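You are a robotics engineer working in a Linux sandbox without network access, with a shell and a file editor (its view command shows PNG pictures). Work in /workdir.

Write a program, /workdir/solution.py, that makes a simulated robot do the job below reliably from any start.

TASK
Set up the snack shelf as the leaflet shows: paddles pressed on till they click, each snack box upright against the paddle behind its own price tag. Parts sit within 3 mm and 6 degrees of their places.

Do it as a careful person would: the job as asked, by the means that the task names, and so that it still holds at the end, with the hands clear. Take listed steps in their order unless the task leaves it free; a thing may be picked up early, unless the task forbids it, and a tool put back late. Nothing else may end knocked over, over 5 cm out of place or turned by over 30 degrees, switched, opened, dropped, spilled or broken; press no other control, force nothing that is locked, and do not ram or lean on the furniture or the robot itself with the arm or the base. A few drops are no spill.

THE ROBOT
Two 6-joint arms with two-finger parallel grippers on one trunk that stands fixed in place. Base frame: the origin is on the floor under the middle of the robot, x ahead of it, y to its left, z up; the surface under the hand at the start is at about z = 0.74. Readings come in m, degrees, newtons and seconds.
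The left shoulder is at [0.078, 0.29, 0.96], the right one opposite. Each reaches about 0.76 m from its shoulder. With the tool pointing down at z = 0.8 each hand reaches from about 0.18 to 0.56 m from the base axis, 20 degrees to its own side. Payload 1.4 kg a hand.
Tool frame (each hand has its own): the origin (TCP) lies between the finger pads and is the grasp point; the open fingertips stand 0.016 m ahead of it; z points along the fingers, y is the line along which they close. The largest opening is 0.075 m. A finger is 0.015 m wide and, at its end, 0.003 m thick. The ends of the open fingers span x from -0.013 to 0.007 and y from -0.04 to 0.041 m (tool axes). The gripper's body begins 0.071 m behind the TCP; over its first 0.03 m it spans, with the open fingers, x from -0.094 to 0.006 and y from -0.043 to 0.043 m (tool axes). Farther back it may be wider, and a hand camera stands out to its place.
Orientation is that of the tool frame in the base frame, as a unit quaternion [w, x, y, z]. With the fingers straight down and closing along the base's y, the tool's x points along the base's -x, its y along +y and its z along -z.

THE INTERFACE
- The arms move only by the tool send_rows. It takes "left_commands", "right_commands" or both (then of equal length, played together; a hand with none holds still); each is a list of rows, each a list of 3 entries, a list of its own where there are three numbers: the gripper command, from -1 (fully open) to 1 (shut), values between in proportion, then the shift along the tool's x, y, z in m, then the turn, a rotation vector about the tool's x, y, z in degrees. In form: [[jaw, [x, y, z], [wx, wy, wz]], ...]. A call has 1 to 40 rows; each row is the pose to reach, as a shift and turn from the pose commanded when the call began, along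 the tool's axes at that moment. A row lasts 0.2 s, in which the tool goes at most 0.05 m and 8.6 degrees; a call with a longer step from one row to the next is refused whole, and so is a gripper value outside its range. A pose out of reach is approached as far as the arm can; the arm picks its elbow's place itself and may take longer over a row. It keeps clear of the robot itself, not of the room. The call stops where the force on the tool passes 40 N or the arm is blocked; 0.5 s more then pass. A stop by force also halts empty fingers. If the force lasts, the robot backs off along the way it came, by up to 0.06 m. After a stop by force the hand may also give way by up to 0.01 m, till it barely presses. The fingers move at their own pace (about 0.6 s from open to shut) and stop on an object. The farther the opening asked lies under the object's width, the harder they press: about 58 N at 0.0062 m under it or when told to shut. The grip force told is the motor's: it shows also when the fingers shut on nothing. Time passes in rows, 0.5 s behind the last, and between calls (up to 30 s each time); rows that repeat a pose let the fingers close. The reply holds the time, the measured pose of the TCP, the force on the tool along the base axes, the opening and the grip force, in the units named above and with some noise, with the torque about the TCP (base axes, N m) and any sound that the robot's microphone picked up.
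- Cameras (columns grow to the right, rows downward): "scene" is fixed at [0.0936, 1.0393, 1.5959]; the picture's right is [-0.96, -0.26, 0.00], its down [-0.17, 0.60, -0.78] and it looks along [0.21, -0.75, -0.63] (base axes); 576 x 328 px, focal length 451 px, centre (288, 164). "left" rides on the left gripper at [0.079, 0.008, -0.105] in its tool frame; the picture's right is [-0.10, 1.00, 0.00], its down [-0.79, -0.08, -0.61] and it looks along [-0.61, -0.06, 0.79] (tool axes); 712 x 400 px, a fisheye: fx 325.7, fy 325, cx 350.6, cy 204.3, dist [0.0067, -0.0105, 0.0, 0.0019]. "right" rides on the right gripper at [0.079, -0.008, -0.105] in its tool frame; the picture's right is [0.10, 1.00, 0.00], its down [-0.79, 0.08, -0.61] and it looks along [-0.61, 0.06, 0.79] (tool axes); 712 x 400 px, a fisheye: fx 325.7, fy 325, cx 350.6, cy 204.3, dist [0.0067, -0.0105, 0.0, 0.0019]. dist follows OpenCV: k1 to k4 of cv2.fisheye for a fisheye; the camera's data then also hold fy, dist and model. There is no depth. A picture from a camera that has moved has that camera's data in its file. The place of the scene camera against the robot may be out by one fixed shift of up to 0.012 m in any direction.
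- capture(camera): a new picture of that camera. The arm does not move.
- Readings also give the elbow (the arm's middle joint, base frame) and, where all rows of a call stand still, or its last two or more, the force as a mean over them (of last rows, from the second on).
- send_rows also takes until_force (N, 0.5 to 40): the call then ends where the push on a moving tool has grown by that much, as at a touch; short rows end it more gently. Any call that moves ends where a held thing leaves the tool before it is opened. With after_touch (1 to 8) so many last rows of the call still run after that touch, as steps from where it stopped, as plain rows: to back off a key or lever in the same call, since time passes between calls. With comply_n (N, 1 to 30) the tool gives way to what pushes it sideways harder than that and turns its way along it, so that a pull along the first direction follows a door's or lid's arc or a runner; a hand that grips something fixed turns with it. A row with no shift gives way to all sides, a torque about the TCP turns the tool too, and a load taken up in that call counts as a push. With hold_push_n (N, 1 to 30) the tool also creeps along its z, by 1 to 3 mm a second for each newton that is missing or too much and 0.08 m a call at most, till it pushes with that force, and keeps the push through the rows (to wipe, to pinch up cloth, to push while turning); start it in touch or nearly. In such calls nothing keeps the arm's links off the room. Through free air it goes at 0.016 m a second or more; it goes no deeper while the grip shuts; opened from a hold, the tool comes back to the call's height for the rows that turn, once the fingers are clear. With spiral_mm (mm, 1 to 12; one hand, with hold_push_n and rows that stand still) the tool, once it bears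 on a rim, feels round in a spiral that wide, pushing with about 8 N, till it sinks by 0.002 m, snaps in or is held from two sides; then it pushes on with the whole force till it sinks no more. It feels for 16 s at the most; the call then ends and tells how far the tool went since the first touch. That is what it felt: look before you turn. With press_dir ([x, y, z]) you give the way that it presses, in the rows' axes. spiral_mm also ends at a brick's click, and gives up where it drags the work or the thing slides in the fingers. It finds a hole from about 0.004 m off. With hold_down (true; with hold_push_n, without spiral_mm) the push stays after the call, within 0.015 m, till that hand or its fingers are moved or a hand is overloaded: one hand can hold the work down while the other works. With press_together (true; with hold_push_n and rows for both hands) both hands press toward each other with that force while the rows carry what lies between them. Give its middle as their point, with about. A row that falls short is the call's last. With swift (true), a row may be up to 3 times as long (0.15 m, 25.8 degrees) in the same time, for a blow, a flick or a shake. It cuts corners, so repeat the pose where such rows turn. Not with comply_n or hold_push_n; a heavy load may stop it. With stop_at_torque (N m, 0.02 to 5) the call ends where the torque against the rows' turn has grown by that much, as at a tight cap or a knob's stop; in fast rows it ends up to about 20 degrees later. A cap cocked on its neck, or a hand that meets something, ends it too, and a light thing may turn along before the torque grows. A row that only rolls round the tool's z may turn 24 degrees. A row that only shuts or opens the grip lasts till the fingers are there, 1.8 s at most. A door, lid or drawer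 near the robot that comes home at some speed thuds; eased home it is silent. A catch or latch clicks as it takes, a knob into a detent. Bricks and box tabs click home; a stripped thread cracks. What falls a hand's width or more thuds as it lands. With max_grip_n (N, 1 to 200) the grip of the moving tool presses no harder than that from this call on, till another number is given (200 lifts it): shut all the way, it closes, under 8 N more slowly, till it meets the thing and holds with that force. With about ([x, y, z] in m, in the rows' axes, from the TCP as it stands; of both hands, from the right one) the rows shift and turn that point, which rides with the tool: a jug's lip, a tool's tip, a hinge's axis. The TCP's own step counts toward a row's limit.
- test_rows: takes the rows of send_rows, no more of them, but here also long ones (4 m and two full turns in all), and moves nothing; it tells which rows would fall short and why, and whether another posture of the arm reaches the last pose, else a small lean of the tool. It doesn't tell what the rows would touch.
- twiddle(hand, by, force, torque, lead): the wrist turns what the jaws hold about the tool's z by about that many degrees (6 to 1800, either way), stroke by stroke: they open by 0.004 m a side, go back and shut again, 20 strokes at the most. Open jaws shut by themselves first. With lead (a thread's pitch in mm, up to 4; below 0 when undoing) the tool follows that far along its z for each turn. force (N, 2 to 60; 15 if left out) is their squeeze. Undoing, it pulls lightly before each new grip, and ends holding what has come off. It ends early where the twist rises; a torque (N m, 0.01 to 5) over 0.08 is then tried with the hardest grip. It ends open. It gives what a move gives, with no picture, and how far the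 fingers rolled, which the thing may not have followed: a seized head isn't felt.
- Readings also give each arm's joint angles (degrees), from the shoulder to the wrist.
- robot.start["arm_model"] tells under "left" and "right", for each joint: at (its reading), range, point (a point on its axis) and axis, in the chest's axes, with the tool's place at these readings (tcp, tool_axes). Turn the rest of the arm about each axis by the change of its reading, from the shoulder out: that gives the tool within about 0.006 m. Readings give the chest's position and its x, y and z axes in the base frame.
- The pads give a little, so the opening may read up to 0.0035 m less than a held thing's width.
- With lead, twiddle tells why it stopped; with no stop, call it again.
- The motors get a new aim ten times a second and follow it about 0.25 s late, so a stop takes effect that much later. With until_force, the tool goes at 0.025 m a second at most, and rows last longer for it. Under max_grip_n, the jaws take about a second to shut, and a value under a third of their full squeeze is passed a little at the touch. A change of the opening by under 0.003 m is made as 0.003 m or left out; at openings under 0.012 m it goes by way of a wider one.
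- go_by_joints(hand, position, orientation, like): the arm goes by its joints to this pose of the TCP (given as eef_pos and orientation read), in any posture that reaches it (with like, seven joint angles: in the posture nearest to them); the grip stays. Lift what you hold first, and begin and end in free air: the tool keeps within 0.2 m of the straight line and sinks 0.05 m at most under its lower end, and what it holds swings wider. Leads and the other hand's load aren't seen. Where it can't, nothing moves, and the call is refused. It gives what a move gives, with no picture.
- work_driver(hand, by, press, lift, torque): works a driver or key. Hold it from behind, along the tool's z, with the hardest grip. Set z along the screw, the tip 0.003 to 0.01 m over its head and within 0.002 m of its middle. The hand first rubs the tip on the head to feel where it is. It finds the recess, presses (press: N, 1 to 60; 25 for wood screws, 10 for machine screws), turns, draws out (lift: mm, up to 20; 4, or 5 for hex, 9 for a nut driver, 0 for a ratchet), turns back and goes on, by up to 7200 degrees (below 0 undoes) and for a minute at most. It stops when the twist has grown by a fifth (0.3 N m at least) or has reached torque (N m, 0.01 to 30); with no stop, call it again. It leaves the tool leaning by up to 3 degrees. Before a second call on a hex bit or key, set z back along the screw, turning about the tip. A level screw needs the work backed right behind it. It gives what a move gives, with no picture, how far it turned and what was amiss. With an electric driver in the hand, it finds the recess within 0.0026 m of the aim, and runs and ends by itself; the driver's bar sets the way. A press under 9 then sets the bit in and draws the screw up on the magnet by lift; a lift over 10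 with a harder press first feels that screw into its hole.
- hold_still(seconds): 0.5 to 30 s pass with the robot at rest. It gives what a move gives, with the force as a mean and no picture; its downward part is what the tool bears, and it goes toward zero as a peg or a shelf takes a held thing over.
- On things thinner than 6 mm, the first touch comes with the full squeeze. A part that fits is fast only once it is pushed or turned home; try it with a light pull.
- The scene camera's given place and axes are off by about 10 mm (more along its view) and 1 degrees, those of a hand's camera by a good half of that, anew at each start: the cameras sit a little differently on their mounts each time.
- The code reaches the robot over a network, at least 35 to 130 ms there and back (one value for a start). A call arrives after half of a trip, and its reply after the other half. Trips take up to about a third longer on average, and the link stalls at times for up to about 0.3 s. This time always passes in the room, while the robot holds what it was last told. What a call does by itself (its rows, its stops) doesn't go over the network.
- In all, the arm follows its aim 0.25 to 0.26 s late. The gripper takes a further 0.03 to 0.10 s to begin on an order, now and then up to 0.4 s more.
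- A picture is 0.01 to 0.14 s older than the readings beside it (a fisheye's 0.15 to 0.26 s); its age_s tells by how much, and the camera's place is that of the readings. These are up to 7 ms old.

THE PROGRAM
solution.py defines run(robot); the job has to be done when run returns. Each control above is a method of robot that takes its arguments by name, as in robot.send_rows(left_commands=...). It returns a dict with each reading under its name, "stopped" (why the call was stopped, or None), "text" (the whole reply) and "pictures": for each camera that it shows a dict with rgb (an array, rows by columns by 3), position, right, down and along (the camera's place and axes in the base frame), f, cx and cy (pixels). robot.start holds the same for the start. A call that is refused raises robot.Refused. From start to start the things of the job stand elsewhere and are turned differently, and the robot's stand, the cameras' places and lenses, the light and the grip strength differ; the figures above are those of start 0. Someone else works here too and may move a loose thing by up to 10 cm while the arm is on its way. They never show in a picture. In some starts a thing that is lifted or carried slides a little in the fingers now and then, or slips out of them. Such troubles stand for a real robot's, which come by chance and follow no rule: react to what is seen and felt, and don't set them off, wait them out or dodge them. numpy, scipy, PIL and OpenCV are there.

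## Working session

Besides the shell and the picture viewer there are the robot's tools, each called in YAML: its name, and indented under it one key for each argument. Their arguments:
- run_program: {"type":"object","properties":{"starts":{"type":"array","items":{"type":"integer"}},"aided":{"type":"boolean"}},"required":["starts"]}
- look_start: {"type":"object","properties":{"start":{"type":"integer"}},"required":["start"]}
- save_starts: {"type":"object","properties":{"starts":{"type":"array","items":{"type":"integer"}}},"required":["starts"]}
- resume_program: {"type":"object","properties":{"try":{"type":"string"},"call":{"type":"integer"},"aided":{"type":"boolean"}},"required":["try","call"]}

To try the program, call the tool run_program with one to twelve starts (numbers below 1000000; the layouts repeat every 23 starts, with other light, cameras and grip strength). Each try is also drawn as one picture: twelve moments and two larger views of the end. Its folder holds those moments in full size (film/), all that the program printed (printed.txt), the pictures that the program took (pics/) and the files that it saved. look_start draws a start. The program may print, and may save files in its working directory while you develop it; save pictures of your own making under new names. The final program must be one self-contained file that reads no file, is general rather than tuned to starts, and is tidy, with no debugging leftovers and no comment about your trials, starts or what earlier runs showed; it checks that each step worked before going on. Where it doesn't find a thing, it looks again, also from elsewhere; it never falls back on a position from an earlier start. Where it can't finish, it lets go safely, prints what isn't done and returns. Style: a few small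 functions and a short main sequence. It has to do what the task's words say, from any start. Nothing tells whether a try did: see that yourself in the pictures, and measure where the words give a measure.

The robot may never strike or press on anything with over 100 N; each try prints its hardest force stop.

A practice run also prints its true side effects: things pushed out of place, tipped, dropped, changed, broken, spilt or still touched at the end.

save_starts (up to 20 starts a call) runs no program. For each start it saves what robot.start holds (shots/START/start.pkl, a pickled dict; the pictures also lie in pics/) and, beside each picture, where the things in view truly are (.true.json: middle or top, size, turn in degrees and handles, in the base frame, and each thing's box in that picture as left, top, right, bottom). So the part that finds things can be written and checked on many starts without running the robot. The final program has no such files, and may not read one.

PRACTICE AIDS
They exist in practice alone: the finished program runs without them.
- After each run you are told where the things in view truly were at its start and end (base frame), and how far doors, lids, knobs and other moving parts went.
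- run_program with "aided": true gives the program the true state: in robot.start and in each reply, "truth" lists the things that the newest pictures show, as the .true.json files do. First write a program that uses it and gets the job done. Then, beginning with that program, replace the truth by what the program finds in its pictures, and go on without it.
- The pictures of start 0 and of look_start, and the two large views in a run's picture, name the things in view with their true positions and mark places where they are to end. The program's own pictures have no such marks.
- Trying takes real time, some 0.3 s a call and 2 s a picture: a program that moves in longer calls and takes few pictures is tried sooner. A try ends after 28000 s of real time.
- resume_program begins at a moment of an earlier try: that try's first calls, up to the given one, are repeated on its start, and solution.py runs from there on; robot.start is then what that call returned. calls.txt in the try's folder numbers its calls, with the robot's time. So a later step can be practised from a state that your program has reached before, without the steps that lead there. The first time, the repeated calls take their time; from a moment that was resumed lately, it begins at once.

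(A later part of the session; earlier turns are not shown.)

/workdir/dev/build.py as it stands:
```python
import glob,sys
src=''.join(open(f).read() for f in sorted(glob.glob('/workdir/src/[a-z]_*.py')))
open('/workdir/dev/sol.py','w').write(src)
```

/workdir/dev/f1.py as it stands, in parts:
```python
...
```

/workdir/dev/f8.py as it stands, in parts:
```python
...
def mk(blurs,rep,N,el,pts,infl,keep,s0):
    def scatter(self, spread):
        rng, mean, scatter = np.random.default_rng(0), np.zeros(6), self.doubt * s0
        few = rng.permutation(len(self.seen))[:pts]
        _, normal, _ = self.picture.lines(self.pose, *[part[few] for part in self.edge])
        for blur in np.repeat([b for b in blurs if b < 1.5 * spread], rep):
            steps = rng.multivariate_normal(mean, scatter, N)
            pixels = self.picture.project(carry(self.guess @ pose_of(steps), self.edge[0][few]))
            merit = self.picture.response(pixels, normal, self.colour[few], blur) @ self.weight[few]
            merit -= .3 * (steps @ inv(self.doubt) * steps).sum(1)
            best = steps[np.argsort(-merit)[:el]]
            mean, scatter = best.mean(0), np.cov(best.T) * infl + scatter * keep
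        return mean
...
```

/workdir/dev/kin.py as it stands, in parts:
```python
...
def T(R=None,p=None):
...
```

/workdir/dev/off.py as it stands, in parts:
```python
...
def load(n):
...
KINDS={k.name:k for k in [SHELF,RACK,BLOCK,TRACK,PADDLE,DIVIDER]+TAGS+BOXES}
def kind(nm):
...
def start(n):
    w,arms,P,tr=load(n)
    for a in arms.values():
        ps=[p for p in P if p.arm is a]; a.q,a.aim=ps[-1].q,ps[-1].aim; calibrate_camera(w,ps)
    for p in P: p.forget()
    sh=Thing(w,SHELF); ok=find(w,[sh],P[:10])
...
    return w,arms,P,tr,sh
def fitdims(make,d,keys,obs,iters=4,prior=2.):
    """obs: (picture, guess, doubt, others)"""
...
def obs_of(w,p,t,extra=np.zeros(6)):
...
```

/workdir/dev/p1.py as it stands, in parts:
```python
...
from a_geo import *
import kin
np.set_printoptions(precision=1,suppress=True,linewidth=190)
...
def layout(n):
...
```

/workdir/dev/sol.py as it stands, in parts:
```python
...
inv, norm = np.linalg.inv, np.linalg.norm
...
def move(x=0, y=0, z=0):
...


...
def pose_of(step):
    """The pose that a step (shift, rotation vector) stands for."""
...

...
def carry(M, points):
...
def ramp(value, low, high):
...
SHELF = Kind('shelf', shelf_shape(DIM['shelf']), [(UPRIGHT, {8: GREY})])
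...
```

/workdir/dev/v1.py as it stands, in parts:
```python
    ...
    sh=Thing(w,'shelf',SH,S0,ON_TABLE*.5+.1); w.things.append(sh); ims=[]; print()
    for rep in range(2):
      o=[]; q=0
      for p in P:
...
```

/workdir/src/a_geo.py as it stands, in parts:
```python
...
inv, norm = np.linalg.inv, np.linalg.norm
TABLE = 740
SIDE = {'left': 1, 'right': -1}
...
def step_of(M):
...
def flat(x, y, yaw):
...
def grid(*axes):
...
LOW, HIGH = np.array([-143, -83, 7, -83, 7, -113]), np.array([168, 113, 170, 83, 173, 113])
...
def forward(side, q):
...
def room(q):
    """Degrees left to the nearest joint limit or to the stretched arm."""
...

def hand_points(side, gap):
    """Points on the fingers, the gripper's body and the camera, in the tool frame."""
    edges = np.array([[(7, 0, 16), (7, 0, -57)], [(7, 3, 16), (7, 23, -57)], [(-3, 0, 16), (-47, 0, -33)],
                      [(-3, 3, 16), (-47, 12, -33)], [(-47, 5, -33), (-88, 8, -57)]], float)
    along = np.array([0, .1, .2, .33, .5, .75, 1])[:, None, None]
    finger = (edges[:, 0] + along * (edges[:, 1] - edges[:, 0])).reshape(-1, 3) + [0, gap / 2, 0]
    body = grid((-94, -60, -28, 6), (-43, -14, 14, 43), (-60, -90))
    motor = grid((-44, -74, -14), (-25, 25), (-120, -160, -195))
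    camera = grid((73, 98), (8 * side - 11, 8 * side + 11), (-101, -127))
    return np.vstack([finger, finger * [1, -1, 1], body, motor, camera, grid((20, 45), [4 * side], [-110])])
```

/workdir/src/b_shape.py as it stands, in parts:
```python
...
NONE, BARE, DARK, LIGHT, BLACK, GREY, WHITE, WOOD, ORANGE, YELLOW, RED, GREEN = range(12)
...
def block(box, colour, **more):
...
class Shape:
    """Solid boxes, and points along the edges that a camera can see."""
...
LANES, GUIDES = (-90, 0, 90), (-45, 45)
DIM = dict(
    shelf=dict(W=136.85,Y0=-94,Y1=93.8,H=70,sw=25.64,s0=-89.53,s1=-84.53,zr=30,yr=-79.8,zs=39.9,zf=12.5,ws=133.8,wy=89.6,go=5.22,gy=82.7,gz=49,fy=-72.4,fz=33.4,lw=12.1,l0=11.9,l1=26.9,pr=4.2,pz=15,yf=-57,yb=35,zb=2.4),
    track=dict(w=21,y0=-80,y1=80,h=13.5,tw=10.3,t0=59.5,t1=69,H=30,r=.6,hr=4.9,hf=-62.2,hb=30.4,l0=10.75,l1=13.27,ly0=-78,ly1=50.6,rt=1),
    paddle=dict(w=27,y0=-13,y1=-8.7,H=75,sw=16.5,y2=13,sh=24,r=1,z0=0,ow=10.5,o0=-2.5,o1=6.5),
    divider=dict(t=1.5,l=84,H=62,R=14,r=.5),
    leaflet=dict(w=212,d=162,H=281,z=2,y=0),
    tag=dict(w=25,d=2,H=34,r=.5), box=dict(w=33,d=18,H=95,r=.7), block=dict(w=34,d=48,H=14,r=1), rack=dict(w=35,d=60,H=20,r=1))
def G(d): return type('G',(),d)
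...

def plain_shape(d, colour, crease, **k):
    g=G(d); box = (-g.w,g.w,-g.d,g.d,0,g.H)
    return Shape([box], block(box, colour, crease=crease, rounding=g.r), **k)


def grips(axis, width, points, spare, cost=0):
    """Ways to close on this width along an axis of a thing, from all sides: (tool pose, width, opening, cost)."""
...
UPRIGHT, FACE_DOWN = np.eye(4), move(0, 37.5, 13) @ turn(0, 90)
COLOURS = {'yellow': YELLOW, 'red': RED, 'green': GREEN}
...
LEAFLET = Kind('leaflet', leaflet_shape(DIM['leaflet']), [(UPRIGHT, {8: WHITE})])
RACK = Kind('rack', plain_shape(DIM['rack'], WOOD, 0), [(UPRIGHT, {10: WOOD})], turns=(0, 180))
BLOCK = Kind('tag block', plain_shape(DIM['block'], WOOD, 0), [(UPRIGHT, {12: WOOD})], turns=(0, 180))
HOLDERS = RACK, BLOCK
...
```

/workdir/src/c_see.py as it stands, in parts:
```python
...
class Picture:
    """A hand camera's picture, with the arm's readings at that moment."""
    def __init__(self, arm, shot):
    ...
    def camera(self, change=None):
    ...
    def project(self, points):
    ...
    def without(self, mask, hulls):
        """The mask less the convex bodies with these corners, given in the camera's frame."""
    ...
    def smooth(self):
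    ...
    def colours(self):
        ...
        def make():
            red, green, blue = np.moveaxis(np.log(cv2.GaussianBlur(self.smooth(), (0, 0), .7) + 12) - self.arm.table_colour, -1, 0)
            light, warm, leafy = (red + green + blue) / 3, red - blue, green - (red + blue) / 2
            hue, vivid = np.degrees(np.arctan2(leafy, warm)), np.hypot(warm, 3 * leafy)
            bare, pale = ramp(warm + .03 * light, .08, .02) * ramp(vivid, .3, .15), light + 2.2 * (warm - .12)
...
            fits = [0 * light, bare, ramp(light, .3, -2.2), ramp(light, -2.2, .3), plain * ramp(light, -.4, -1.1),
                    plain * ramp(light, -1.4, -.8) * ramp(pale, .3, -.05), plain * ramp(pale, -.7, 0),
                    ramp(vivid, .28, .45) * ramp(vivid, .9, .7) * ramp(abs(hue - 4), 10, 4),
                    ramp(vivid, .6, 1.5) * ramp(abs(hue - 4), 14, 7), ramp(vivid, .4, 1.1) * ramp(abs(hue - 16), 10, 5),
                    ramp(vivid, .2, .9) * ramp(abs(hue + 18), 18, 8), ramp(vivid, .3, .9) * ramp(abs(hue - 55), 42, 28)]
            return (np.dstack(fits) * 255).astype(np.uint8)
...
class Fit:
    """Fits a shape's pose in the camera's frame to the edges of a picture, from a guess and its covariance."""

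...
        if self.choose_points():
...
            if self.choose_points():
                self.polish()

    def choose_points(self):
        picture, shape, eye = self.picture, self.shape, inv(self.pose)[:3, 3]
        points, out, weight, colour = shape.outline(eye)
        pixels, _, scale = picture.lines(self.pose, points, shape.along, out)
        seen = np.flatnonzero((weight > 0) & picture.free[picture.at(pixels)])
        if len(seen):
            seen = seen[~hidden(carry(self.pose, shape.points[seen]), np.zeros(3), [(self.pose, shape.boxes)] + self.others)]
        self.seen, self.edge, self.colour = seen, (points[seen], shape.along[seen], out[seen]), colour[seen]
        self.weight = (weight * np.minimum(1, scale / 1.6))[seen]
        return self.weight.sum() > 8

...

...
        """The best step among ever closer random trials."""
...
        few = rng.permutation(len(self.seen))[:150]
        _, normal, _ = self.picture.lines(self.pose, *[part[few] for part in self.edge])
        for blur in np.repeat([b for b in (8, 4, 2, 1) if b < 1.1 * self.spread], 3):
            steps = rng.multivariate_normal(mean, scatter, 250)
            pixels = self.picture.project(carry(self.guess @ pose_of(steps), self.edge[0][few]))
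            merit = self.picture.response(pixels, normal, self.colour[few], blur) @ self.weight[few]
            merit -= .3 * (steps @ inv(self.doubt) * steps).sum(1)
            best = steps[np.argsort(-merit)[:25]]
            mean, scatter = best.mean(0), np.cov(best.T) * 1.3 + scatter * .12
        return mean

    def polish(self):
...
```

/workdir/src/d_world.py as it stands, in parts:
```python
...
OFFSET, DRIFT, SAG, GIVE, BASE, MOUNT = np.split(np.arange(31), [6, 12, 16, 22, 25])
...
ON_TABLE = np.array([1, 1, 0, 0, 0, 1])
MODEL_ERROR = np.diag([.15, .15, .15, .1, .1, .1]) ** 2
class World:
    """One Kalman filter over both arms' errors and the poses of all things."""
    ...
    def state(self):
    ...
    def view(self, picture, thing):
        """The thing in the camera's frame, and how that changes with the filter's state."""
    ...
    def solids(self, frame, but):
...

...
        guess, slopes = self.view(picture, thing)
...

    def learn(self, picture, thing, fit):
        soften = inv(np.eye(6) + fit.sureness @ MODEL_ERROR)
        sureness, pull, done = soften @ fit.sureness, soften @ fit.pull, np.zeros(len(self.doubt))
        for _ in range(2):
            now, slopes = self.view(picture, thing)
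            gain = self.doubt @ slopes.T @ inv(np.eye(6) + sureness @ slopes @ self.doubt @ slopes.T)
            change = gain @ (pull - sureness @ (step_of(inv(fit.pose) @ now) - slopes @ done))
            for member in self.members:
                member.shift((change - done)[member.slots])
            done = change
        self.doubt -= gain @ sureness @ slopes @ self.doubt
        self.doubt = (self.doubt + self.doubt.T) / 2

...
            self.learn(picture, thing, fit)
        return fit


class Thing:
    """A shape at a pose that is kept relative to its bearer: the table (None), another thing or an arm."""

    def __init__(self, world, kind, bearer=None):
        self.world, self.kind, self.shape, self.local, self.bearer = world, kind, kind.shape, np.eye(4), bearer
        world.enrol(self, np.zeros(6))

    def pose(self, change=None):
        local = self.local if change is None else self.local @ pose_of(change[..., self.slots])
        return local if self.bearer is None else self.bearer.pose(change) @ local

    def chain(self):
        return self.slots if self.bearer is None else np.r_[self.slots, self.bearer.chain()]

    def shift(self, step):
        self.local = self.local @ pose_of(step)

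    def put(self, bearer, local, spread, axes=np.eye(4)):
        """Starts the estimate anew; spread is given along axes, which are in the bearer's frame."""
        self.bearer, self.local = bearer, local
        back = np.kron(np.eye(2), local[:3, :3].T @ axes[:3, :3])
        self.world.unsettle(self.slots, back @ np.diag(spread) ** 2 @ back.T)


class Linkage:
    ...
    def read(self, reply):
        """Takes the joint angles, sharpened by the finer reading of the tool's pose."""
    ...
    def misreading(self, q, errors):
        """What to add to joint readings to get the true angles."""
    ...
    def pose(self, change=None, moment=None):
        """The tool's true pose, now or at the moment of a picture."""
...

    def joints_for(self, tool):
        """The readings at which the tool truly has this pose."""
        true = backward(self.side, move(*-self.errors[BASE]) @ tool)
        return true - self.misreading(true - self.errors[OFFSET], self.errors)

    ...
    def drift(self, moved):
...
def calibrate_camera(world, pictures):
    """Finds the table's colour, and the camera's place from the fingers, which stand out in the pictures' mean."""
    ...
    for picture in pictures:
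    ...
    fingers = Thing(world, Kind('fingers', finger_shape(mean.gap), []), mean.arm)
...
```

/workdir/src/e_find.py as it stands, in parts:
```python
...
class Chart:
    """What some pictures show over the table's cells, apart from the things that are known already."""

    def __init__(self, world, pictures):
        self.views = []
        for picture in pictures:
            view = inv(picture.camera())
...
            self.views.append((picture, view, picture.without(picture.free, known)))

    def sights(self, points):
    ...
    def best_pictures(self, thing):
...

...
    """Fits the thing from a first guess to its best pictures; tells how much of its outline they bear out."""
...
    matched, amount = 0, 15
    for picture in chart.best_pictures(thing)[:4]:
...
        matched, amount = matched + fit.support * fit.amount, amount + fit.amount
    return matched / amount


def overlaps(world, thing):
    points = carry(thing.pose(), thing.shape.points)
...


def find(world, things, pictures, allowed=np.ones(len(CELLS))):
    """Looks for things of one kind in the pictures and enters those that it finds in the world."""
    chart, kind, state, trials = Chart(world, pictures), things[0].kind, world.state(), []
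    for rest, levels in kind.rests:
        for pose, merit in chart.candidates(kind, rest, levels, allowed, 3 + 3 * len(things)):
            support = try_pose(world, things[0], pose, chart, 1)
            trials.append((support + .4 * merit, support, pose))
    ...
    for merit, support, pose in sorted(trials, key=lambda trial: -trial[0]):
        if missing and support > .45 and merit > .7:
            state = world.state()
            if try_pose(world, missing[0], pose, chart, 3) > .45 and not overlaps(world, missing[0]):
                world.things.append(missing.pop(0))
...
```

```bash
cd /workdir; python3 - <<'E'
s=open('src/c_see.py').read()
a=s.index("    def __init__(self, picture, shape, guess, doubt, others=()):"); b=s.index("    def choose_points")
s=s[:a]+'''    def __init__(self, picture, shape, guess, doubt, others=(), seed=0):
        self.picture, self.shape, self.guess, self.doubt, self.others = picture, shape, guess, doubt, list(others)
        self.pose, self.support, self.amount, self.spread, self.surprise = guess, 0, 0, 0, 0
        if self.choose_points():
            self.spread = np.sqrt(np.median(((self.slopes() @ doubt) * self.slopes()).sum(1)))
            if self.spread > 1:
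                self.pose = guess @ pose_of(self.scatter(np.random.default_rng(seed)))
            if self.choose_points():
                self.polish()

'''+s[b:]
s=s.replace("def scatter(self, spread):","def scatter(self, rng):").replace("rng, mean, scatter = np.random.default_rng(0), np.zeros(6), self.doubt * 2","mean, scatter = np.zeros(6), self.doubt * 2")
s=s.replace("[:220]","[:150]").replace("if b < 1.5 * spread], 3)","if b < 1.1 * self.spread], 3)").replace("np.cov(best.T) * 1.3 + scatter * .08","np.cov(best.T) * 1.3 + scatter * .12")
s=s.replace('''            plain = (1 - bare) * ramp(vivid, .48, .34)
''','''            glare = ramp(self.smooth()[..., 2], 246, 253)
            bare, plain = bare * (1 - glare), (1 - bare) * (1 - glare) * ramp(vivid, .48, .34)
''')
open('src/c_see.py','w').write(s)
s=open('src/d_world.py').read()
a=s.index("    def fit(self, picture, thing):"); b=s.index("    def learn")
s=s[:a]+'''    def fit(self, picture, thing, tries=1):
        guess, slopes = self.view(picture, thing)
        doubt, others, fits = slopes @ self.doubt @ slopes.T + MODEL_ERROR, self.solids(inv(picture.camera()), thing), []
        while not fits or len(fits) < tries and fits[-1].spread > 2 and fits[-1].support < .85:
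            fits.append(Fit(picture, thing.shape, guess, doubt, others, len(fits)))
        return max(fits, key=lambda fit: fit.support)

'''+s[b:]
a=s.index("    def measure(self"); b=s.index("class Thing")
s=s[:a]+'''    def measure(self, picture, thing, least=.55, tries=3):
        """Corrects the estimates by what the picture shows of the thing, if the fit is good."""
        fit = self.fit(picture, thing, tries)
        fit.good = fit.support > least and fit.surprise < 6
        if fit.good:
            self.learn(picture, thing, fit)
        return fit


'''+s[b:]
s=s.replace("    return world.measure(mean, fingers)","    world.measure(mean, fingers, .45)")
open('src/d_world.py','w').write(s)
s=open('src/e_find.py').read()
a=s.index("def try_pose"); b=s.index("def overlaps")
s=s[:a]+'''def try_pose(world, thing, pose, chart, tries):
    """Fits the thing from a first guess to its best pictures; tells how much of its outline they bear out."""
    spread, least = (12, .75) if thing.kind is SHELF else (6, .55)
    thing.put(None, pose, ON_TABLE * [spread, spread, 0, 0, 0, 7] + .1, move(*pose[:3, 3]))
    matched, amount = 0, 15
    for picture in chart.best_pictures(thing)[:4]:
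        picture.arm.drift(30)
        fit = world.measure(picture, thing, least, tries)
        matched, amount = matched + fit.support * fit.amount, amount + fit.amount
    return matched / amount


'''+s[b:]
s=s.replace(", spread=5):","):").replace("try_pose(world, things[0], pose, chart, spread)","try_pose(world, things[0], pose, chart, 1)").replace("try_pose(world, missing[0], pose, chart, spread)","try_pose(world, missing[0], pose, chart, 3)")
open('src/e_find.py','w').write(s)
s=open('dev/off.py').read()
s=s.replace("find(w,[sh],P[:10],spread=12)","find(w,[sh],P[:10])").replace('''    for rep in range(2):
        for p in Chart(World(),P).best_pictures(sh): p.arm.drift(np.full(6,20)); w.measure(p,sh,.55)''','''    todo=Chart(World(),P).best_pictures(sh)
    for least in (.85,.75,.6):
        for p in list(todo):
            p.arm.drift(30)
            if w.measure(p,sh,least,4).good: todo.remove(p)''')
open('dev/off.py','w').write(s)
E
cd dev; export OMP_NUM_THREADS=1 OPENBLAS_NUM_THREADS=1; python3 -c "import build"; (python3 f1.py "range(7)" > /tmp/o1 & sleep 1; python3 f1.py "range(7,14)" > /tmp/o2; wait); cat /tmp/o1 /tmp/o2
```

```text
0 [ -5.  -21.2   1.1] MISS green tag sh89 le89 ye83 re75 gr78 tr90 tr95 tr89 ta90 ye76 re80 di87 di86 ra79 pa88 pa87 pa86 28s
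1 [ 5.1  0.4 -0.8] sh92 le81 ye87 re87 gr80 tr94 tr95 tr93 ta82 ye78 re78 gr79 di88 di86 ra79 pa87 pa84 pa84 24s
2 [-0.2 -8.   0.6] sh90 le85 ye86 re81 gr77 tr94 tr90 tr95 ta73 ye75 re72 gr75 di88 di86 ra67 pa84 pa76 pa84 24s
3 [-5.8 -4.6  0.7] sh92 le85 ye86 re72 gr78 tr95 tr95 tr97 ta82 ye78 re77 gr76 di89 di85 ra75 pa83 pa83 pa81 24s
4 [-10.8  -8.5   1. ] sh70 le84 ye84 re86 gr81 tr94 tr94 tr94 ta84 ye73 re78 gr70 di90 di86 ra89 pa87 pa86 pa84 22s
5 [ 1.  -7.7  0.7] sh86 le87 ye83 re87 gr80 tr93 tr92 tr92 ta82 ye78 re77 gr75 di90 di87 ra75 pa84 pa82 pa80 23s
6 [-8.3 -9.4  0.5] MISS rack sh92 le88 ye88 re84 gr85 tr96 tr96 tr93 ta81 ye74 re74 gr72 di83 di85 pa86 pa78 pa80!(3,15) 22s
7 [ 7.3  0.7 -0.5] sh79 le85 ye81 re85 gr89 tr93 tr92 tr94 ta83 ye83 re81 gr82 di91 di90 ra81 pa83 pa87 pa80 28s
8 [  1.5 -10.   -0.4] MISS rack sh89 le91 ye81 re82 gr84 tr95 tr96 tr90 ta85 ye77 re77 gr81 di87 di86 pa84 pa85 pa79 24s
9 [1.  4.2 0.5] sh80 le84 ye82 re74 gr86 tr96 tr94 tr94 ta82 ye61 re74 gr58 di85 di83 ra75 pa86 pa81 pa84 26s
10 [ 8.5  3.2 -1.2] sh86 le81 ye91 re86 gr87 tr93 tr93 tr82!(1,180) ta90 ye81 re80 gr83 di87 di89 ra77 pa84 pa77 pa79 24s
11 [19.5  8.5 -0.4] sh85 le82 ye86 re86 gr85 tr92!(7,1) tr94 tr95 ta86 ye77 re78 gr76 di85 di85 ra76 pa75 pa56!(67,131) pa54!(136,62) 22s
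12 [-5.5  7.5  0.9] MISS rack sh85 le87 ye83 re80 gr85 tr94 tr92 tr91 ta85 ye73 re78 gr78 di86 di83 pa81 pa81 pa73 25s
13 [-5.3  2.4  0.6] MISS tag block MISS green tag MISS rack sh93 le81 ye89 re88 gr74 tr95 tr94 tr92 ye58 re51 di84 di82 pa88 pa82 pa78 25s
```

```bash
cd /workdir
cd dev; cat > f9.py <<'E'
from off import *
ims=[]
for n,nm in((2,'rack'),(4,'rack'),(0,'rack'),(7,'rack'),(1,'rack'),(9,'rack')):
    w,arms,P=pickle.load(open(f'/tmp/w{n}.pkl','rb')); t=[t for t in w.things if t.kind.name==nm][0]; p=Chart(World(),P).best_pictures(t)[0]
    c=p.project(carry(inv(p.camera())@t.pose(),np.array([[0,0,20.]])))[0]; ims.append(cv2.getRectSubPix((255*(p.rgb/255.)**.75).astype(np.uint8),(150,170),tuple(c.tolist())))
sheet(ims,3,f=2.6)
E
python3 f9.py
```

```text
(no output)
```

View /workdir/v/a.png

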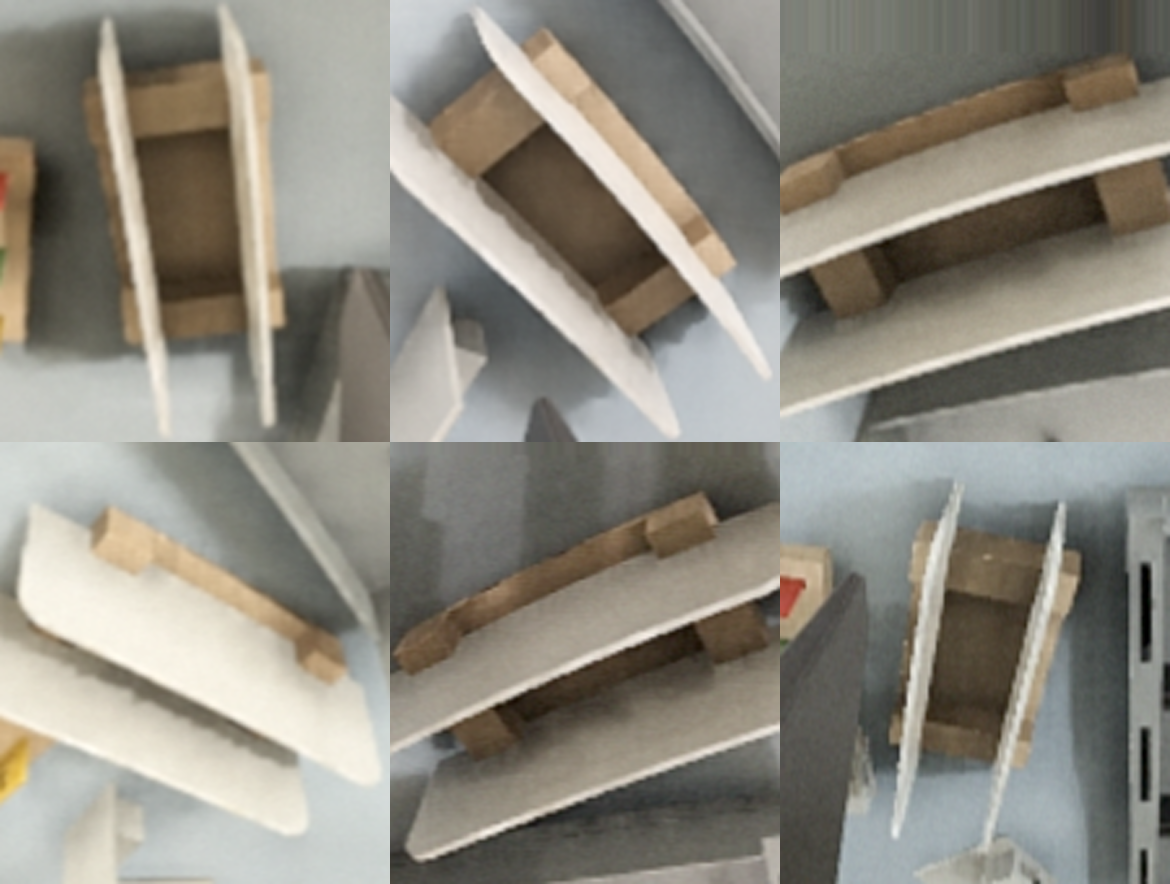

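```bash
cd /workdir; python3 - <<'E'
s=open('src/b_shape.py').read()
s=s.replace("rack=dict(w=35,d=60,H=20,r=1)","rack=dict(w=35,d=60,H=20,r=1,h=4,i=42)")
s=s.replace('''def plain_shape(''','''def rack_shape(d, **k):
    g=G(d); boxes = [(-g.w,g.w,-g.d,g.d,0,g.h),(-g.w,g.w,-g.d,-g.i,0,g.H),(-g.w,g.w,g.i,g.d,0,g.H)]
    return Shape(boxes, [edge for box in boxes for edge in block(box, WOOD, rounding=g.r)], **k)


def plain_shape(''').replace("plain_shape(DIM['rack'], WOOD, 0), [(UPRIGHT, {10: WOOD})]","rack_shape(DIM['rack']), [(UPRIGHT, {3: WOOD, 18: WOOD})]")
open('src/b_shape.py','w').write(s)
s=open('src/a_geo.py').read()
s=s[:s.index("def hand_points")]+'''def hand_balls(side, opening):
    """Balls (centre, radius) that stand for the fingers, the gripper, the wrist and the camera, in the tool frame."""
    edges = np.array([[(7, 0, 16, 0), (7, 0, -57, 0)], [(7, 3, 16, 0), (7, 23, -57, 0)], [(-3, 0, 16, 0), (-47, 0, -33, 0)],
                      [(-3, 3, 16, 0), (-47, 12, -33, 0)], [(2, 0, 16, 0), (-30, 0, -57, 0)], [(-47, 5, -33, 0), (-88, 8, -57, 0)]])
    along = np.array([0, .08, .16, .25, .35, .47, .62, .8, 1])[:, None, None]
    finger = (edges[:, 0] + along * (edges[:, 1] - edges[:, 0])).reshape(-1, 4) + [0, opening / 2, 0, 0]
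    body = grid((-82, -63, -44, -25, -6), (-31, -10, 10, 31), [-70], [13])
    others = [(-44, 0, -105, 36), (-44, 0, -166, 55), (85, 8 * side, -114, 18), (55, 4 * side, -110, 10), (25, 0, -105, 12)]
    return np.vstack([finger, finger * [1, -1, 1, 1], body, others])
'''
open('src/a_geo.py','w').write(s)
s=open('src/e_find.py').read()
s=s.replace('''    def __init__(self, world, pictures):
        self.views = []
        for picture in pictures:
            view = inv(picture.camera())
            known = [corners for thing in world.things if thing.kind not in HOLDERS for corners in carry(view @ thing.pose(), thing.shape.corners)]
            self.views.append((picture, view, picture.without(picture.free, known)))
''','''    def __init__(self, pictures, known=()):
        self.views = []
        for picture in pictures:
            view = inv(picture.camera())
            hulls = [corners for thing in known for corners in carry(view @ thing.pose(), thing.shape.corners)]
            self.views.append((picture, view, picture.without(picture.free, hulls)))
''')
s=s.replace('''    chart, kind, state, trials = Chart(world, pictures), things[0].kind, world.state(), []
''','''    kind, state, trials = things[0].kind, world.state(), []
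    chart = Chart(pictures, [thing for thing in world.things if thing.kind not in HOLDERS and kind not in HOLDERS])
''').replace("if missing and support > .45 and merit > .7:","if missing and support > .55 and merit > .75:").replace("chart, 3) > .45","chart, 3) > .62")
open('src/e_find.py','w').write(s)
E
sed -i 's/Chart(World(),P)/Chart(P)/' dev/off.py dev/f*.py
cat > src/f_arm.py <<'E'


# ---------------------------------------------------------------- keeping clear

TRUNK = (-300, 135, -700, 700, 0, 165)


class Obstacles:
    """Upright columns round boxes; since they reach down to the table, what clears them also does so higher up."""

    def __init__(self, solids):
        frames, halves, tops = [], [], []
        for pose, boxes in solids:
            axis = pose[:3, abs(pose[2, :3]).argmin()]
            frame = flat(*pose[:2, 3], np.degrees(np.arctan2(axis[1], axis[0])))
            for box in boxes:
                corners = carry(inv(frame) @ pose, grid(*box))
                low, high = corners.min(0), corners.max(0)
                frames.append(inv(frame @ move(*(low + high)[:2] / 2)))
                halves.append((high - low)[:2] / 2)
                tops.append(high[2])
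        self.frames, self.halves, self.tops = np.array(frames), np.array(halves), np.array(tops)

    def distance(self, points, pick=slice(None)):
        frames = self.frames[pick]
        aside = abs(np.einsum('...j,kij->...ki', points[..., :2], frames[:, :2, :2], optimize=True) + frames[:, :2, 3]) - self.halves[pick]
        above = points[..., 2:] - self.tops[pick]
        return np.sqrt((np.maximum(aside, 0) ** 2).sum(-1) + np.maximum(above, 0) ** 2) + np.minimum(np.maximum(aside.max(-1), above), 0)

    def clearance(self, poses, balls):
        """The least distance of the balls from the columns and the table, for each pose."""
        points = carry(poses, balls[..., :3])
        middles = points.mean(-2)
        near = (self.distance(middles) < norm(points - middles[..., None, :], axis=-1).max() + 60).any(0)
        apart = self.distance(points, near).min(-1, initial=1000)
        return (np.minimum(apart, points[..., 2] * 1.5 + 2.5) - balls[..., 3]).min(-1)


def solids_round(arm, but):
    """All that the arm must keep clear of: the things, the trunk, and the other arm where it is parked."""
    parked = (0, 340, *sorted((-arm.side * 360, -arm.side * 700)), 0, 500)
    return arm.world.solids(np.eye(4), but) + [(np.eye(4), np.reshape([TRUNK, parked], (-1, 3, 2)))]


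# ---------------------------------------------------------------- moving

# How far the aim has to lead a joint against its friction, when it turns down and when it turns up.
SLACK = np.array([[-.45, -1.75, -1.05, -.9, -.9, -.75], [.45, 1.37, 1.05, .85, .9, .75]])
BACK_OFF = np.array([.35, 0, .7, 0, .6, .6])


class Arm(Linkage):
    def __init__(self, robot, world, name):
        super().__init__(world, name, robot.start)
        self.robot, self.slack, self.opening, self.held, self.squeeze = robot, SLACK.copy(), 75, None, 200
        self.lead, self.reply = np.zeros(6), robot.start

    def take_in(self, reply):
        before, self.reply = self.q, reply
        self.read(reply)
        self.drift(self.q - before)

    def resume(self, aim):
        """Sets the commanded pose outright, which rows, being relative, cannot do."""
        self.aim = aim.clip(LOW, HIGH)
        tool = forward(self.side, self.aim)
        self.take_in(self.robot.go_by_joints(
            hand=self.name, position=((tool[:3, 3] + [0, 0, TABLE]) / 1000).tolist(),
            orientation=np.roll(Rotation.from_matrix(tool[:3, :3]).as_quat(), 1).tolist(), like=np.insert(self.aim, 2, 0).tolist()))

    def send(self, aims, **options):
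        """Runs through these joint aims; tells whether it got to their end."""
        rows = [self.aim]
        for aim in np.clip(aims, LOW, HIGH):
            poses = forward(self.side, np.linspace(rows[-1], aim, 9))
            steps = step_of(inv(poses[:-1]) @ poses[1:]) * 8
            count = int(max(norm(steps[:, :3], axis=1).max() / 46, norm(steps[:, 3:], axis=1).max() / 8)) + 1
            rows += list(np.linspace(rows[-1], aim, count + 1)[1:])
        for first in range(1, len(rows), 40):
            some = np.array(rows[first:first + 40])
            steps = step_of(inv(forward(self.side, self.aim)) @ forward(self.side, some))
            commands = [[1 - self.opening / 37.5, (step[:3] / 1000).tolist(), step[3:].tolist()] for step in steps]
            self.take_in(self.robot.send_rows(**{self.name + '_commands': commands}, max_grip_n=self.squeeze, **options))
            self.aim = some[-1]
            if self.reply['stopped']:
                log('STOP', self.reply['stopped'])
                self.lead = np.zeros(6)
                self.resume(self.q)
                return False
        return True

    def follow(self, path, **options):
        """Moves through these joint readings, leading each joint by its friction."""
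        aims, last = [], self.q
        for q in path:
            lead = np.where(abs(q - last) > .06, np.where(q > last, self.slack[1], self.slack[0]), self.lead)
            aims += [last + lead] * int(abs(lead - self.lead).max() > 1) + [q + lead]
            last, self.lead = np.where(abs(q - last) > .06, q, last), lead
        return self.send(aims + aims[-1:], **options)

    def joints_along(self, tools):
        return self.joints_for(tools).clip(LOW + [1, 2, 16, 1, 1, 1], HIGH - 1.5)

    def slide(self, tool, pace=12, **options):
        """Moves on a straight line, by pace a row."""
        start = self.pose()
        way = step_of(inv(start) @ tool)
        count = int(max(norm(way[:3]), 3 * norm(way[3:])) / pace) + 1
        here = self.q - self.joints_for(start)
        path = self.joints_along(start @ pose_of(np.linspace(0 * way, way, count + 1)[1:]))
        return self.follow(path + np.linspace(here, 0 * here, count + 1)[1:], **options)

    def lift(self, height, pace=12):
        return self.slide(move(z=height) @ self.pose(), pace)

    def travel(self, tool):
        """Goes up, across and down, on the lowest way that keeps well clear."""
        start, balls, ways = self.pose(), hand_balls(self.side, max(self.gap, self.opening)), []
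        if self.held:
            balls = np.vstack([balls, np.pad(carry(self.held.local, self.held.shape.points[::6]), ((0, 0), (0, 1)))])
        obstacles = Obstacles(solids_round(self, self.held))
        for extra in (-1000, 0, 25, 50, 80, 120, 170):
            top = max(start[2, 3], tool[2, 3]) + extra
            up, down = [self.joints_along(move(z=np.linspace(0, max(top - end[2, 3], 0), 5)) @ end) for end in (start, tool)]
            across = np.linspace(up[-1], down[-1], 30)
            clear = obstacles.clearance(self.poses_at(across), balls)
            wanted = np.minimum(22, np.minimum(clear[0] + norm(across - across[0], axis=1), clear[-1] + norm(across - across[-1], axis=1)) - 2)
            ways.append((min(0, (clear - wanted).min()) - extra * (extra > 0) / 100, [*up[1:] * (top > start[2, 3]), *down[::-1]], top))
            ways[-1] = (ways[-1][0], ([*up[1:], up[-1]] if top > start[2, 3] else []) + ([down[-1], *down[::-1]] if top > tool[2, 3] else [down[0]]))
            if (clear > wanted).all():
                break
        return self.follow(max(ways, key=lambda way: way[0])[1])

    def settle(self, tool, height=5):
        """Comes down on the pose with every joint turning one way, and learns from what it misses by."""
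        goal, above = self.joints_along(move(z=[0, height]) @ tool)
        way = np.array([1, 1, -1, -1, 1, 1])
        way[[1, 3]] = np.sign(goal - above)[[1, 3]]
        way[2] = np.sign(goal[2] - above[2]) if abs(goal[2] - above[2]) > .15 else -1
        back = above - way * BACK_OFF
        self.follow([back, back, *np.linspace(back, goal, 5)[1:]])
        self.slack[(way > 0) * 1, range(6)] -= .5 * np.clip(self.q - goal, -.6, .6)

    def set_fingers(self, opening, squeeze=200):
        self.opening, self.squeeze = opening, squeeze
        self.send([self.aim] * 3)

    def look(self):
        self.take_in(self.robot.capture(camera=self.name))
        return Picture(self, self.reply['pictures'][self.name])
E
python3 - <<'E'
s=open('/workdir/src/f_arm.py').read()
s=s.replace("""            ways.append((min(0, (clear - wanted).min()) - extra * (extra > 0) / 100, [*up[1:] * (top > start[2, 3]), *down[::-1]], top))
            ways[-1] = (ways[-1][0], ([*up[1:], up[-1]] if top > start[2, 3] else []) + ([down[-1], *down[::-1]] if top > tool[2, 3] else [down[0]]))
""","""            rise, sink = [*up[1:], up[-1]] * int(top > start[2, 3]), [down[-1], *down[:0:-1]] * int(top > tool[2, 3])
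            ways.append((min(0, (clear - wanted).min()) - max(extra, 0) / 100, rise + sink + [down[0]]))
""")
open('/workdir/src/f_arm.py','w').write(s)
s=open('/workdir/src/d_world.py').read()
s=s.replace('''    def joints_for(self''','''    def poses_at(self, q):
        return move(*self.errors[BASE]) @ forward(self.side, q + self.misreading(q, self.errors))

    def joints_for(self''')
open('/workdir/src/d_world.py','w').write(s)
E
cat > src/g_plan.py <<'E'


# ---------------------------------------------------------------- choosing grips

REGRIP = 7


class Place:
    """Where a part may be put: a pose on a bearer, how far the part sinks in there, and the push that it takes."""

    def __init__(self, bearer, local, depth=0, push=0):
        self.bearer, self.local, self.depth, self.push = bearer, local, depth, push

    def pose(self):
        return self.local if self.bearer is None else self.bearer.pose() @ self.local


class Planner:
    """Weighs all grips of both arms on a part, and the stops on the way at which it could be gripped anew."""

    def __init__(self, arms, part):
        kind, self.arms, self.part, self.holder = part.kind, arms, part, part.bearer if part.bearer in arms else None
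        self.grips, self.widths, self.openings, self.costs = kind.grips, kind.widths, kind.openings, kind.costs
        if self.holder:
            like = norm(step_of(part.local @ kind.grips), axis=1).argmin()
            self.grips = np.r_[self.grips, inv(part.local)[None]]
            self.widths, self.openings, self.costs = [np.r_[each, each[like]] for each in (self.widths, self.openings, self.costs)]
        self.solids = {arm: solids_round(arm, part) for arm in arms}

    def reach_costs(self, arm, poses, wanted=True):
        tools = poses[:, None] @ self.grips
        tilt = np.degrees(np.arccos(np.clip(-tools[..., 2, 2], -1, 1)))
        costs, some = np.full(tilt.shape, np.inf), (tilt < 76) & wanted
        spare = np.minimum(room(arm.joints_for(tools[some])), room(arm.joints_for(move(z=35) @ tools[some])) + 2)
        costs[some] = np.where(spare > 2, 5 * ramp(spare, 12, 2) ** 2, np.inf)
        return costs + (tilt / 45) ** 2 + self.costs + ramp(poses[:, 1, 3:] * arm.side, 0, -300)

    def crowd_costs(self, arm, pose, solids, wanted, spare=100):
        costs, obstacles = np.full(len(self.grips), np.inf), Obstacles(solids + [(pose, self.part.shape.boxes)])
        if wanted.any():
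            openings = np.minimum(self.openings, self.widths + spare)[wanted]
            balls = {opening: hand_balls(arm.side, opening) for opening in set(openings)}
            clear = obstacles.clearance(pose @ self.grips[wanted], np.array([balls[opening] for opening in openings]))
            costs[wanted] = np.where(clear > .5, 8 * ramp(clear, 6, .5) ** 2, np.inf)
        return costs

    def grip_costs(self, pose, spare=100):
        """The cost of each grip of one arm and then of the other, with the part at this pose."""
        reach = [self.reach_costs(arm, pose[None])[0] for arm in self.arms]
        return np.concatenate([costs + self.crowd_costs(arm, pose, self.solids[arm], costs < np.inf, spare)
                               for arm, costs in zip(self.arms, reach)])

    @staticmethod
    def by_way_of(stops, ends):
        """The least cost from each grip and from each stop to an end."""
        for _ in range(3):
            from_stop = (stops + ends).min(1) + REGRIP
            ends = np.minimum(ends, (stops + from_stop[:, None]).min(0))
        return ends, from_stop

    def table_stops(self, starts, ends):
        """The free spots on the table that promise most."""
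        poses, costs, spots = [], [], flat(*grid(range(240, 561, 40), range(-400, 401, 40), np.arange(0, 360 / len(self.part.kind.turns), 30)).T)
        obstacles = Obstacles(self.part.world.solids(np.eye(4), self.part))
        for rest, _ in self.part.kind.rests[:2]:
            outline = carry(rest, self.part.shape.points[::10]) * [1, 1, 0]
            free = spots[obstacles.distance(carry(spots, outline)).min((1, 2)) > 22] @ rest
            alone = self.crowd_costs(self.arms[0], rest, [], np.ones(len(self.grips), bool))
            costs.append(np.hstack([self.reach_costs(arm, free, alone < np.inf) + alone for arm in self.arms]))
            poses.append(free)
        poses, costs = np.concatenate(poses), np.concatenate(costs)
        through = self.by_way_of(costs, starts)[1] + self.by_way_of(costs, ends)[1]
        chosen = []
        for first in self.by_way_of(costs, starts)[1] < self.by_way_of(costs, ends)[1], np.ones(len(poses), bool):
            chosen += [i for i in np.argsort(through + 1000 * ~first)[:60:3] if through[i] < np.inf]
        return [Place(None, poses[i]) for i in set(chosen)]

    def plan(self, goal, stops=None):
        """The whole cost, and arm, grip and place for the next move."""
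        def turned(places):
            return [Place(p.bearer, p.local @ T, p.depth, p.push) for p in places for T in self.part.kind.turns]

        if self.holder:
            starts = np.full(2 * len(self.grips), np.inf)
            starts[(self.arms.index(self.holder) + 1) * len(self.grips) - 1] = 0
        else:
            starts = self.grip_costs(self.part.pose())
        places = turned([goal])
        costs = 1.5 * np.array([self.grip_costs(place.pose(), 9) for place in places])
        ends, direct = costs.min(0), (starts + costs.min(0)).min()
        if direct > REGRIP + 4 + starts.min() + ends.min() or direct == np.inf:
            stops = turned(self.table_stops(starts, ends) if stops is None else stops)
            if stops:
                at_stops = np.array([self.grip_costs(stop.pose()) + stop.depth / 4 for stop in stops])
                costs, places = np.r_[costs, at_stops + self.by_way_of(at_stops, ends)[1][:, None]], places + stops
        place, choice = np.unravel_index((costs + starts).argmin(), costs.shape)
        return (costs + starts).min(), self.arms[choice // len(self.grips)], choice % len(self.grips), places[place]
E
cat > dev/g1.py <<'E'
from off import *
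import sys,p1
class R:
    def __init__(s,n): s.start=pickle.load(open(f'/workdir/shots/{n}/start.pkl','rb'))
for n in eval(sys.argv[1]):
    w=World(); arms=[Arm(R(n),w,h) for h in SIDE]; t0=time.time(); T={}
    for k,c,M in p1.layout(n):
        k={'block':'tag block','tag':c+' tag','box':c+' box'}.get(k,k); t=Thing(w,KINDS[k]); t.local=M; w.things.append(t); T.setdefault(k,[]).append(t)
    sh=T['shelf'][0]; out=[]
    far=lambda xs,y,s:sorted(xs,key=lambda x:-norm((sh.pose()@move(x,y))[:2,3]-[60,300*s]))
    jobs=[('track',move(x,5,12.5)) for x in far(LANES,5,1)]+[('paddle',move(x,67,26)) for x in far(LANES,67,-1)]+[('divider',move(x,5,12.5)) for x in far(GUIDES,5,-1)]+[(c+' tag',move(x,-87,13)) for c,x in zip(COLOURS,LANES)]+[(c+' box',move(x,36,26)) for c,x in zip(COLOURS,LANES)]
    for i,(k,L) in enumerate(jobs):
        goal=Place(sh,L); stops=[Place(sh,l,15) for kk,l in jobs[i+1:] if kk[-3:]==k[-3:]] if k[-3:] in('tag','der') else None
        if not T.get(k): out.append('?'); continue
        c,t=min(((Planner(arms,t).plan(goal,stops)[0],t) for t in T[k]),key=lambda r:r[0]); T[k].remove(t); o=''
        for leg in range(4):
            cc,a,j,pl=Planner(arms,t).plan(goal,stops)
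            if cc==np.inf: break
            o+=a.name[0].upper()+f'{t.kind.widths[j]}'; t.local=pl.pose(); 
            if norm(t.local[:3,3]-goal.pose()[:3,3])<1: break
        t.local=goal.pose(); out.append(f'{o}:{c:.0f}')
    print(n,*out,f'{time.time()-t0:.0f}s',flush=True)
E
cd dev; sed -i 's/^import kin$//; /^for h,s in SIDE.items():$/,+1d; s/^for k in GR: GR\[k\].*$//' p1.py; export OMP_NUM_THREADS=1 OPENBLAS_NUM_THREADS=1; python3 -c "import build"; (timeout 560 python3 g1.py "range(0,23,2)" > /tmp/o1 2>&1 & sleep 1; timeout 560 python3 g1.py "range(1,23,2)" > /tmp/o2 2>&1; wait); sort -n /tmp/o1 /tmp/o2
```

```text
0 L42:9 L42L42:12 L42L42:12 R54:4 R54:2 R24R33R54:31 R3:2 R3:1 R4:3 R4:3 R4:3 L66:2 L66:2 R66:2 11s
1 L42:10 L42:7 L42:5 R54:7 R54:4 R54:2 R3:4 R3:2 R4:7 R4:4 R4:3 L66:2 L66:3 R66:3 4s
2 L42:10 L42:7 L42L42:11 R54:4 R54:2 R33R54:17 R3:2 R3:1 R4:4 R4:3 R4:3 L66:2 L66:3 R66:2 9s
3 R42:5 L42R42:14 L9L42:31 R54:4 R54:2 R54:2 R3:2 R3:1 R4:4 R4:3 R4:3 L66:3 L66:4 R66:2 8s
4 R42:10 L42:10 R9L42:30 R54:2 R54:2 R54:5 R3:1 R3:1 R4:3 R4:3 R4:3 L66:3 L66:4 R66:2 5s
5 R42:8 L42R42:13 L9R42:27 R54:1 R54:1 R54R54:9 R3:1 R3:1 R4:4 R4:3 R4:3 L66:5 L66:3 R66:1 9s
6 R42:8 L42:8 L42:5 R54:5 R54:9 R54:4 R3:2 R3:1 R4:4 R50:3 R50:3 L66:2 L66:3 R66:2 4s
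7 L42L42:11 L42L42:11 L42L42:11 R54L54:8 R24L33L54:27 R24R33L54:31 L3:4 R3:2 R4L4:17 R4:4 R4:3 L66:2 L66:3 R66:2 22s
8 R42:10 L42:10 L42R42:12 R54:2 R54:2 R33R54:16 R3:1 R3:1 R4:2 R4:3 R4:3 L66:3 L66:5 R66:2 9s
9 L42:22 R42:4 L42R42:11 R4:2 R33R33R54:27 R24R33R54:29 R3:1 R3:1 R4:3 R4:3 R4:5 L66:3 L66:4 R36:8 19s
10 L42:4 L42:5 L42L42:11 R4:7 R4:4 R24R33L54:31 L3:2 R3:2 R50:9 R4:5 R4:3 L66:1 L66:2 R66:2 10s
11 L42R42:14 R42:10 L42R42:14 R54:2 R4R54:8 R54R54:9 R3:2 R3:2 R4:6 R4:3 R4:3 L36:10 L66:5 R66:1 14s
12 L42:16 R42:10 L42R42:11 R4:2 R54:1 R24R33R54:30 R3:6 R3:1 R4:3 R4:3 R4:5 L66:3 L66:4 R36:8 13s
13 L42R42:11 L42:10 L9L42:28 R54:3 R54:3 R54:1 R3:1 R3:1 R4:2 R4:3 R4:2 L66:2 L66:4 R66:2 5s
14 L42:6 L42:9 L42L42:11 R4L54:8 R54:4 R54:2 L3:2 R3:2 R50:9 R4:4 R4:3 L66:2 L66:2 R66:3 9s
15 R42:7 L42:6 L42:5 R54:6 R33L33L54:34 R54:7 R3:3 R3:2 R4:6 R4:3 R4:3 L66:2 L66:3 R66:3 9s
16 R42:8 L42:9 L42:5 R54:5 R54:4 R54:3 R3:3 R3:2 R4:5 R4:3 R4:2 L66:2 L66:4 R66:3 3s
17 R42:7 L42:10 L42L42:15 R54:4 R54:3 R33R54:17 R3:2 R3:1 R4:4 R4:3 R4:3 L66:3 L66:4 R66:2 10s
18 L42:8 L42:5 L42:8 L54:5 R24L33L54:27 R33L33L54:33 L3:4 R3:4 L4:5 L4:3 R4:3 L66:2 L66:2 R66:4 13s
19 R42:5 L42R42:11 R9L42:28 R54:2 R54:1 :inf R3:1 R3:1 R4:2 R4:3 R4:3 L66:2 L66:2 R66:2 10s
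20 L42:7 L42:4 L42:6 R54:7 R54:3 R33R54:17 L3:2 R3:1 R4:7 R4:4 R4:3 L66:2 L66:2 R66:2 6s
21 L42:9 L42:5 L42:4 R54:4 R33R54:17 :inf R3:2 R3:1 R4:4 R4:3 R4:3 L66:2 L66:2 R66:2 10s
22 R42:4 L42:4 L42:4 R54:5 R54:3 R24R33R54:28 R3:2 R3:1 R4:6 R4:3 R4:3 L66:2 L66:2 R66:2 7s
```

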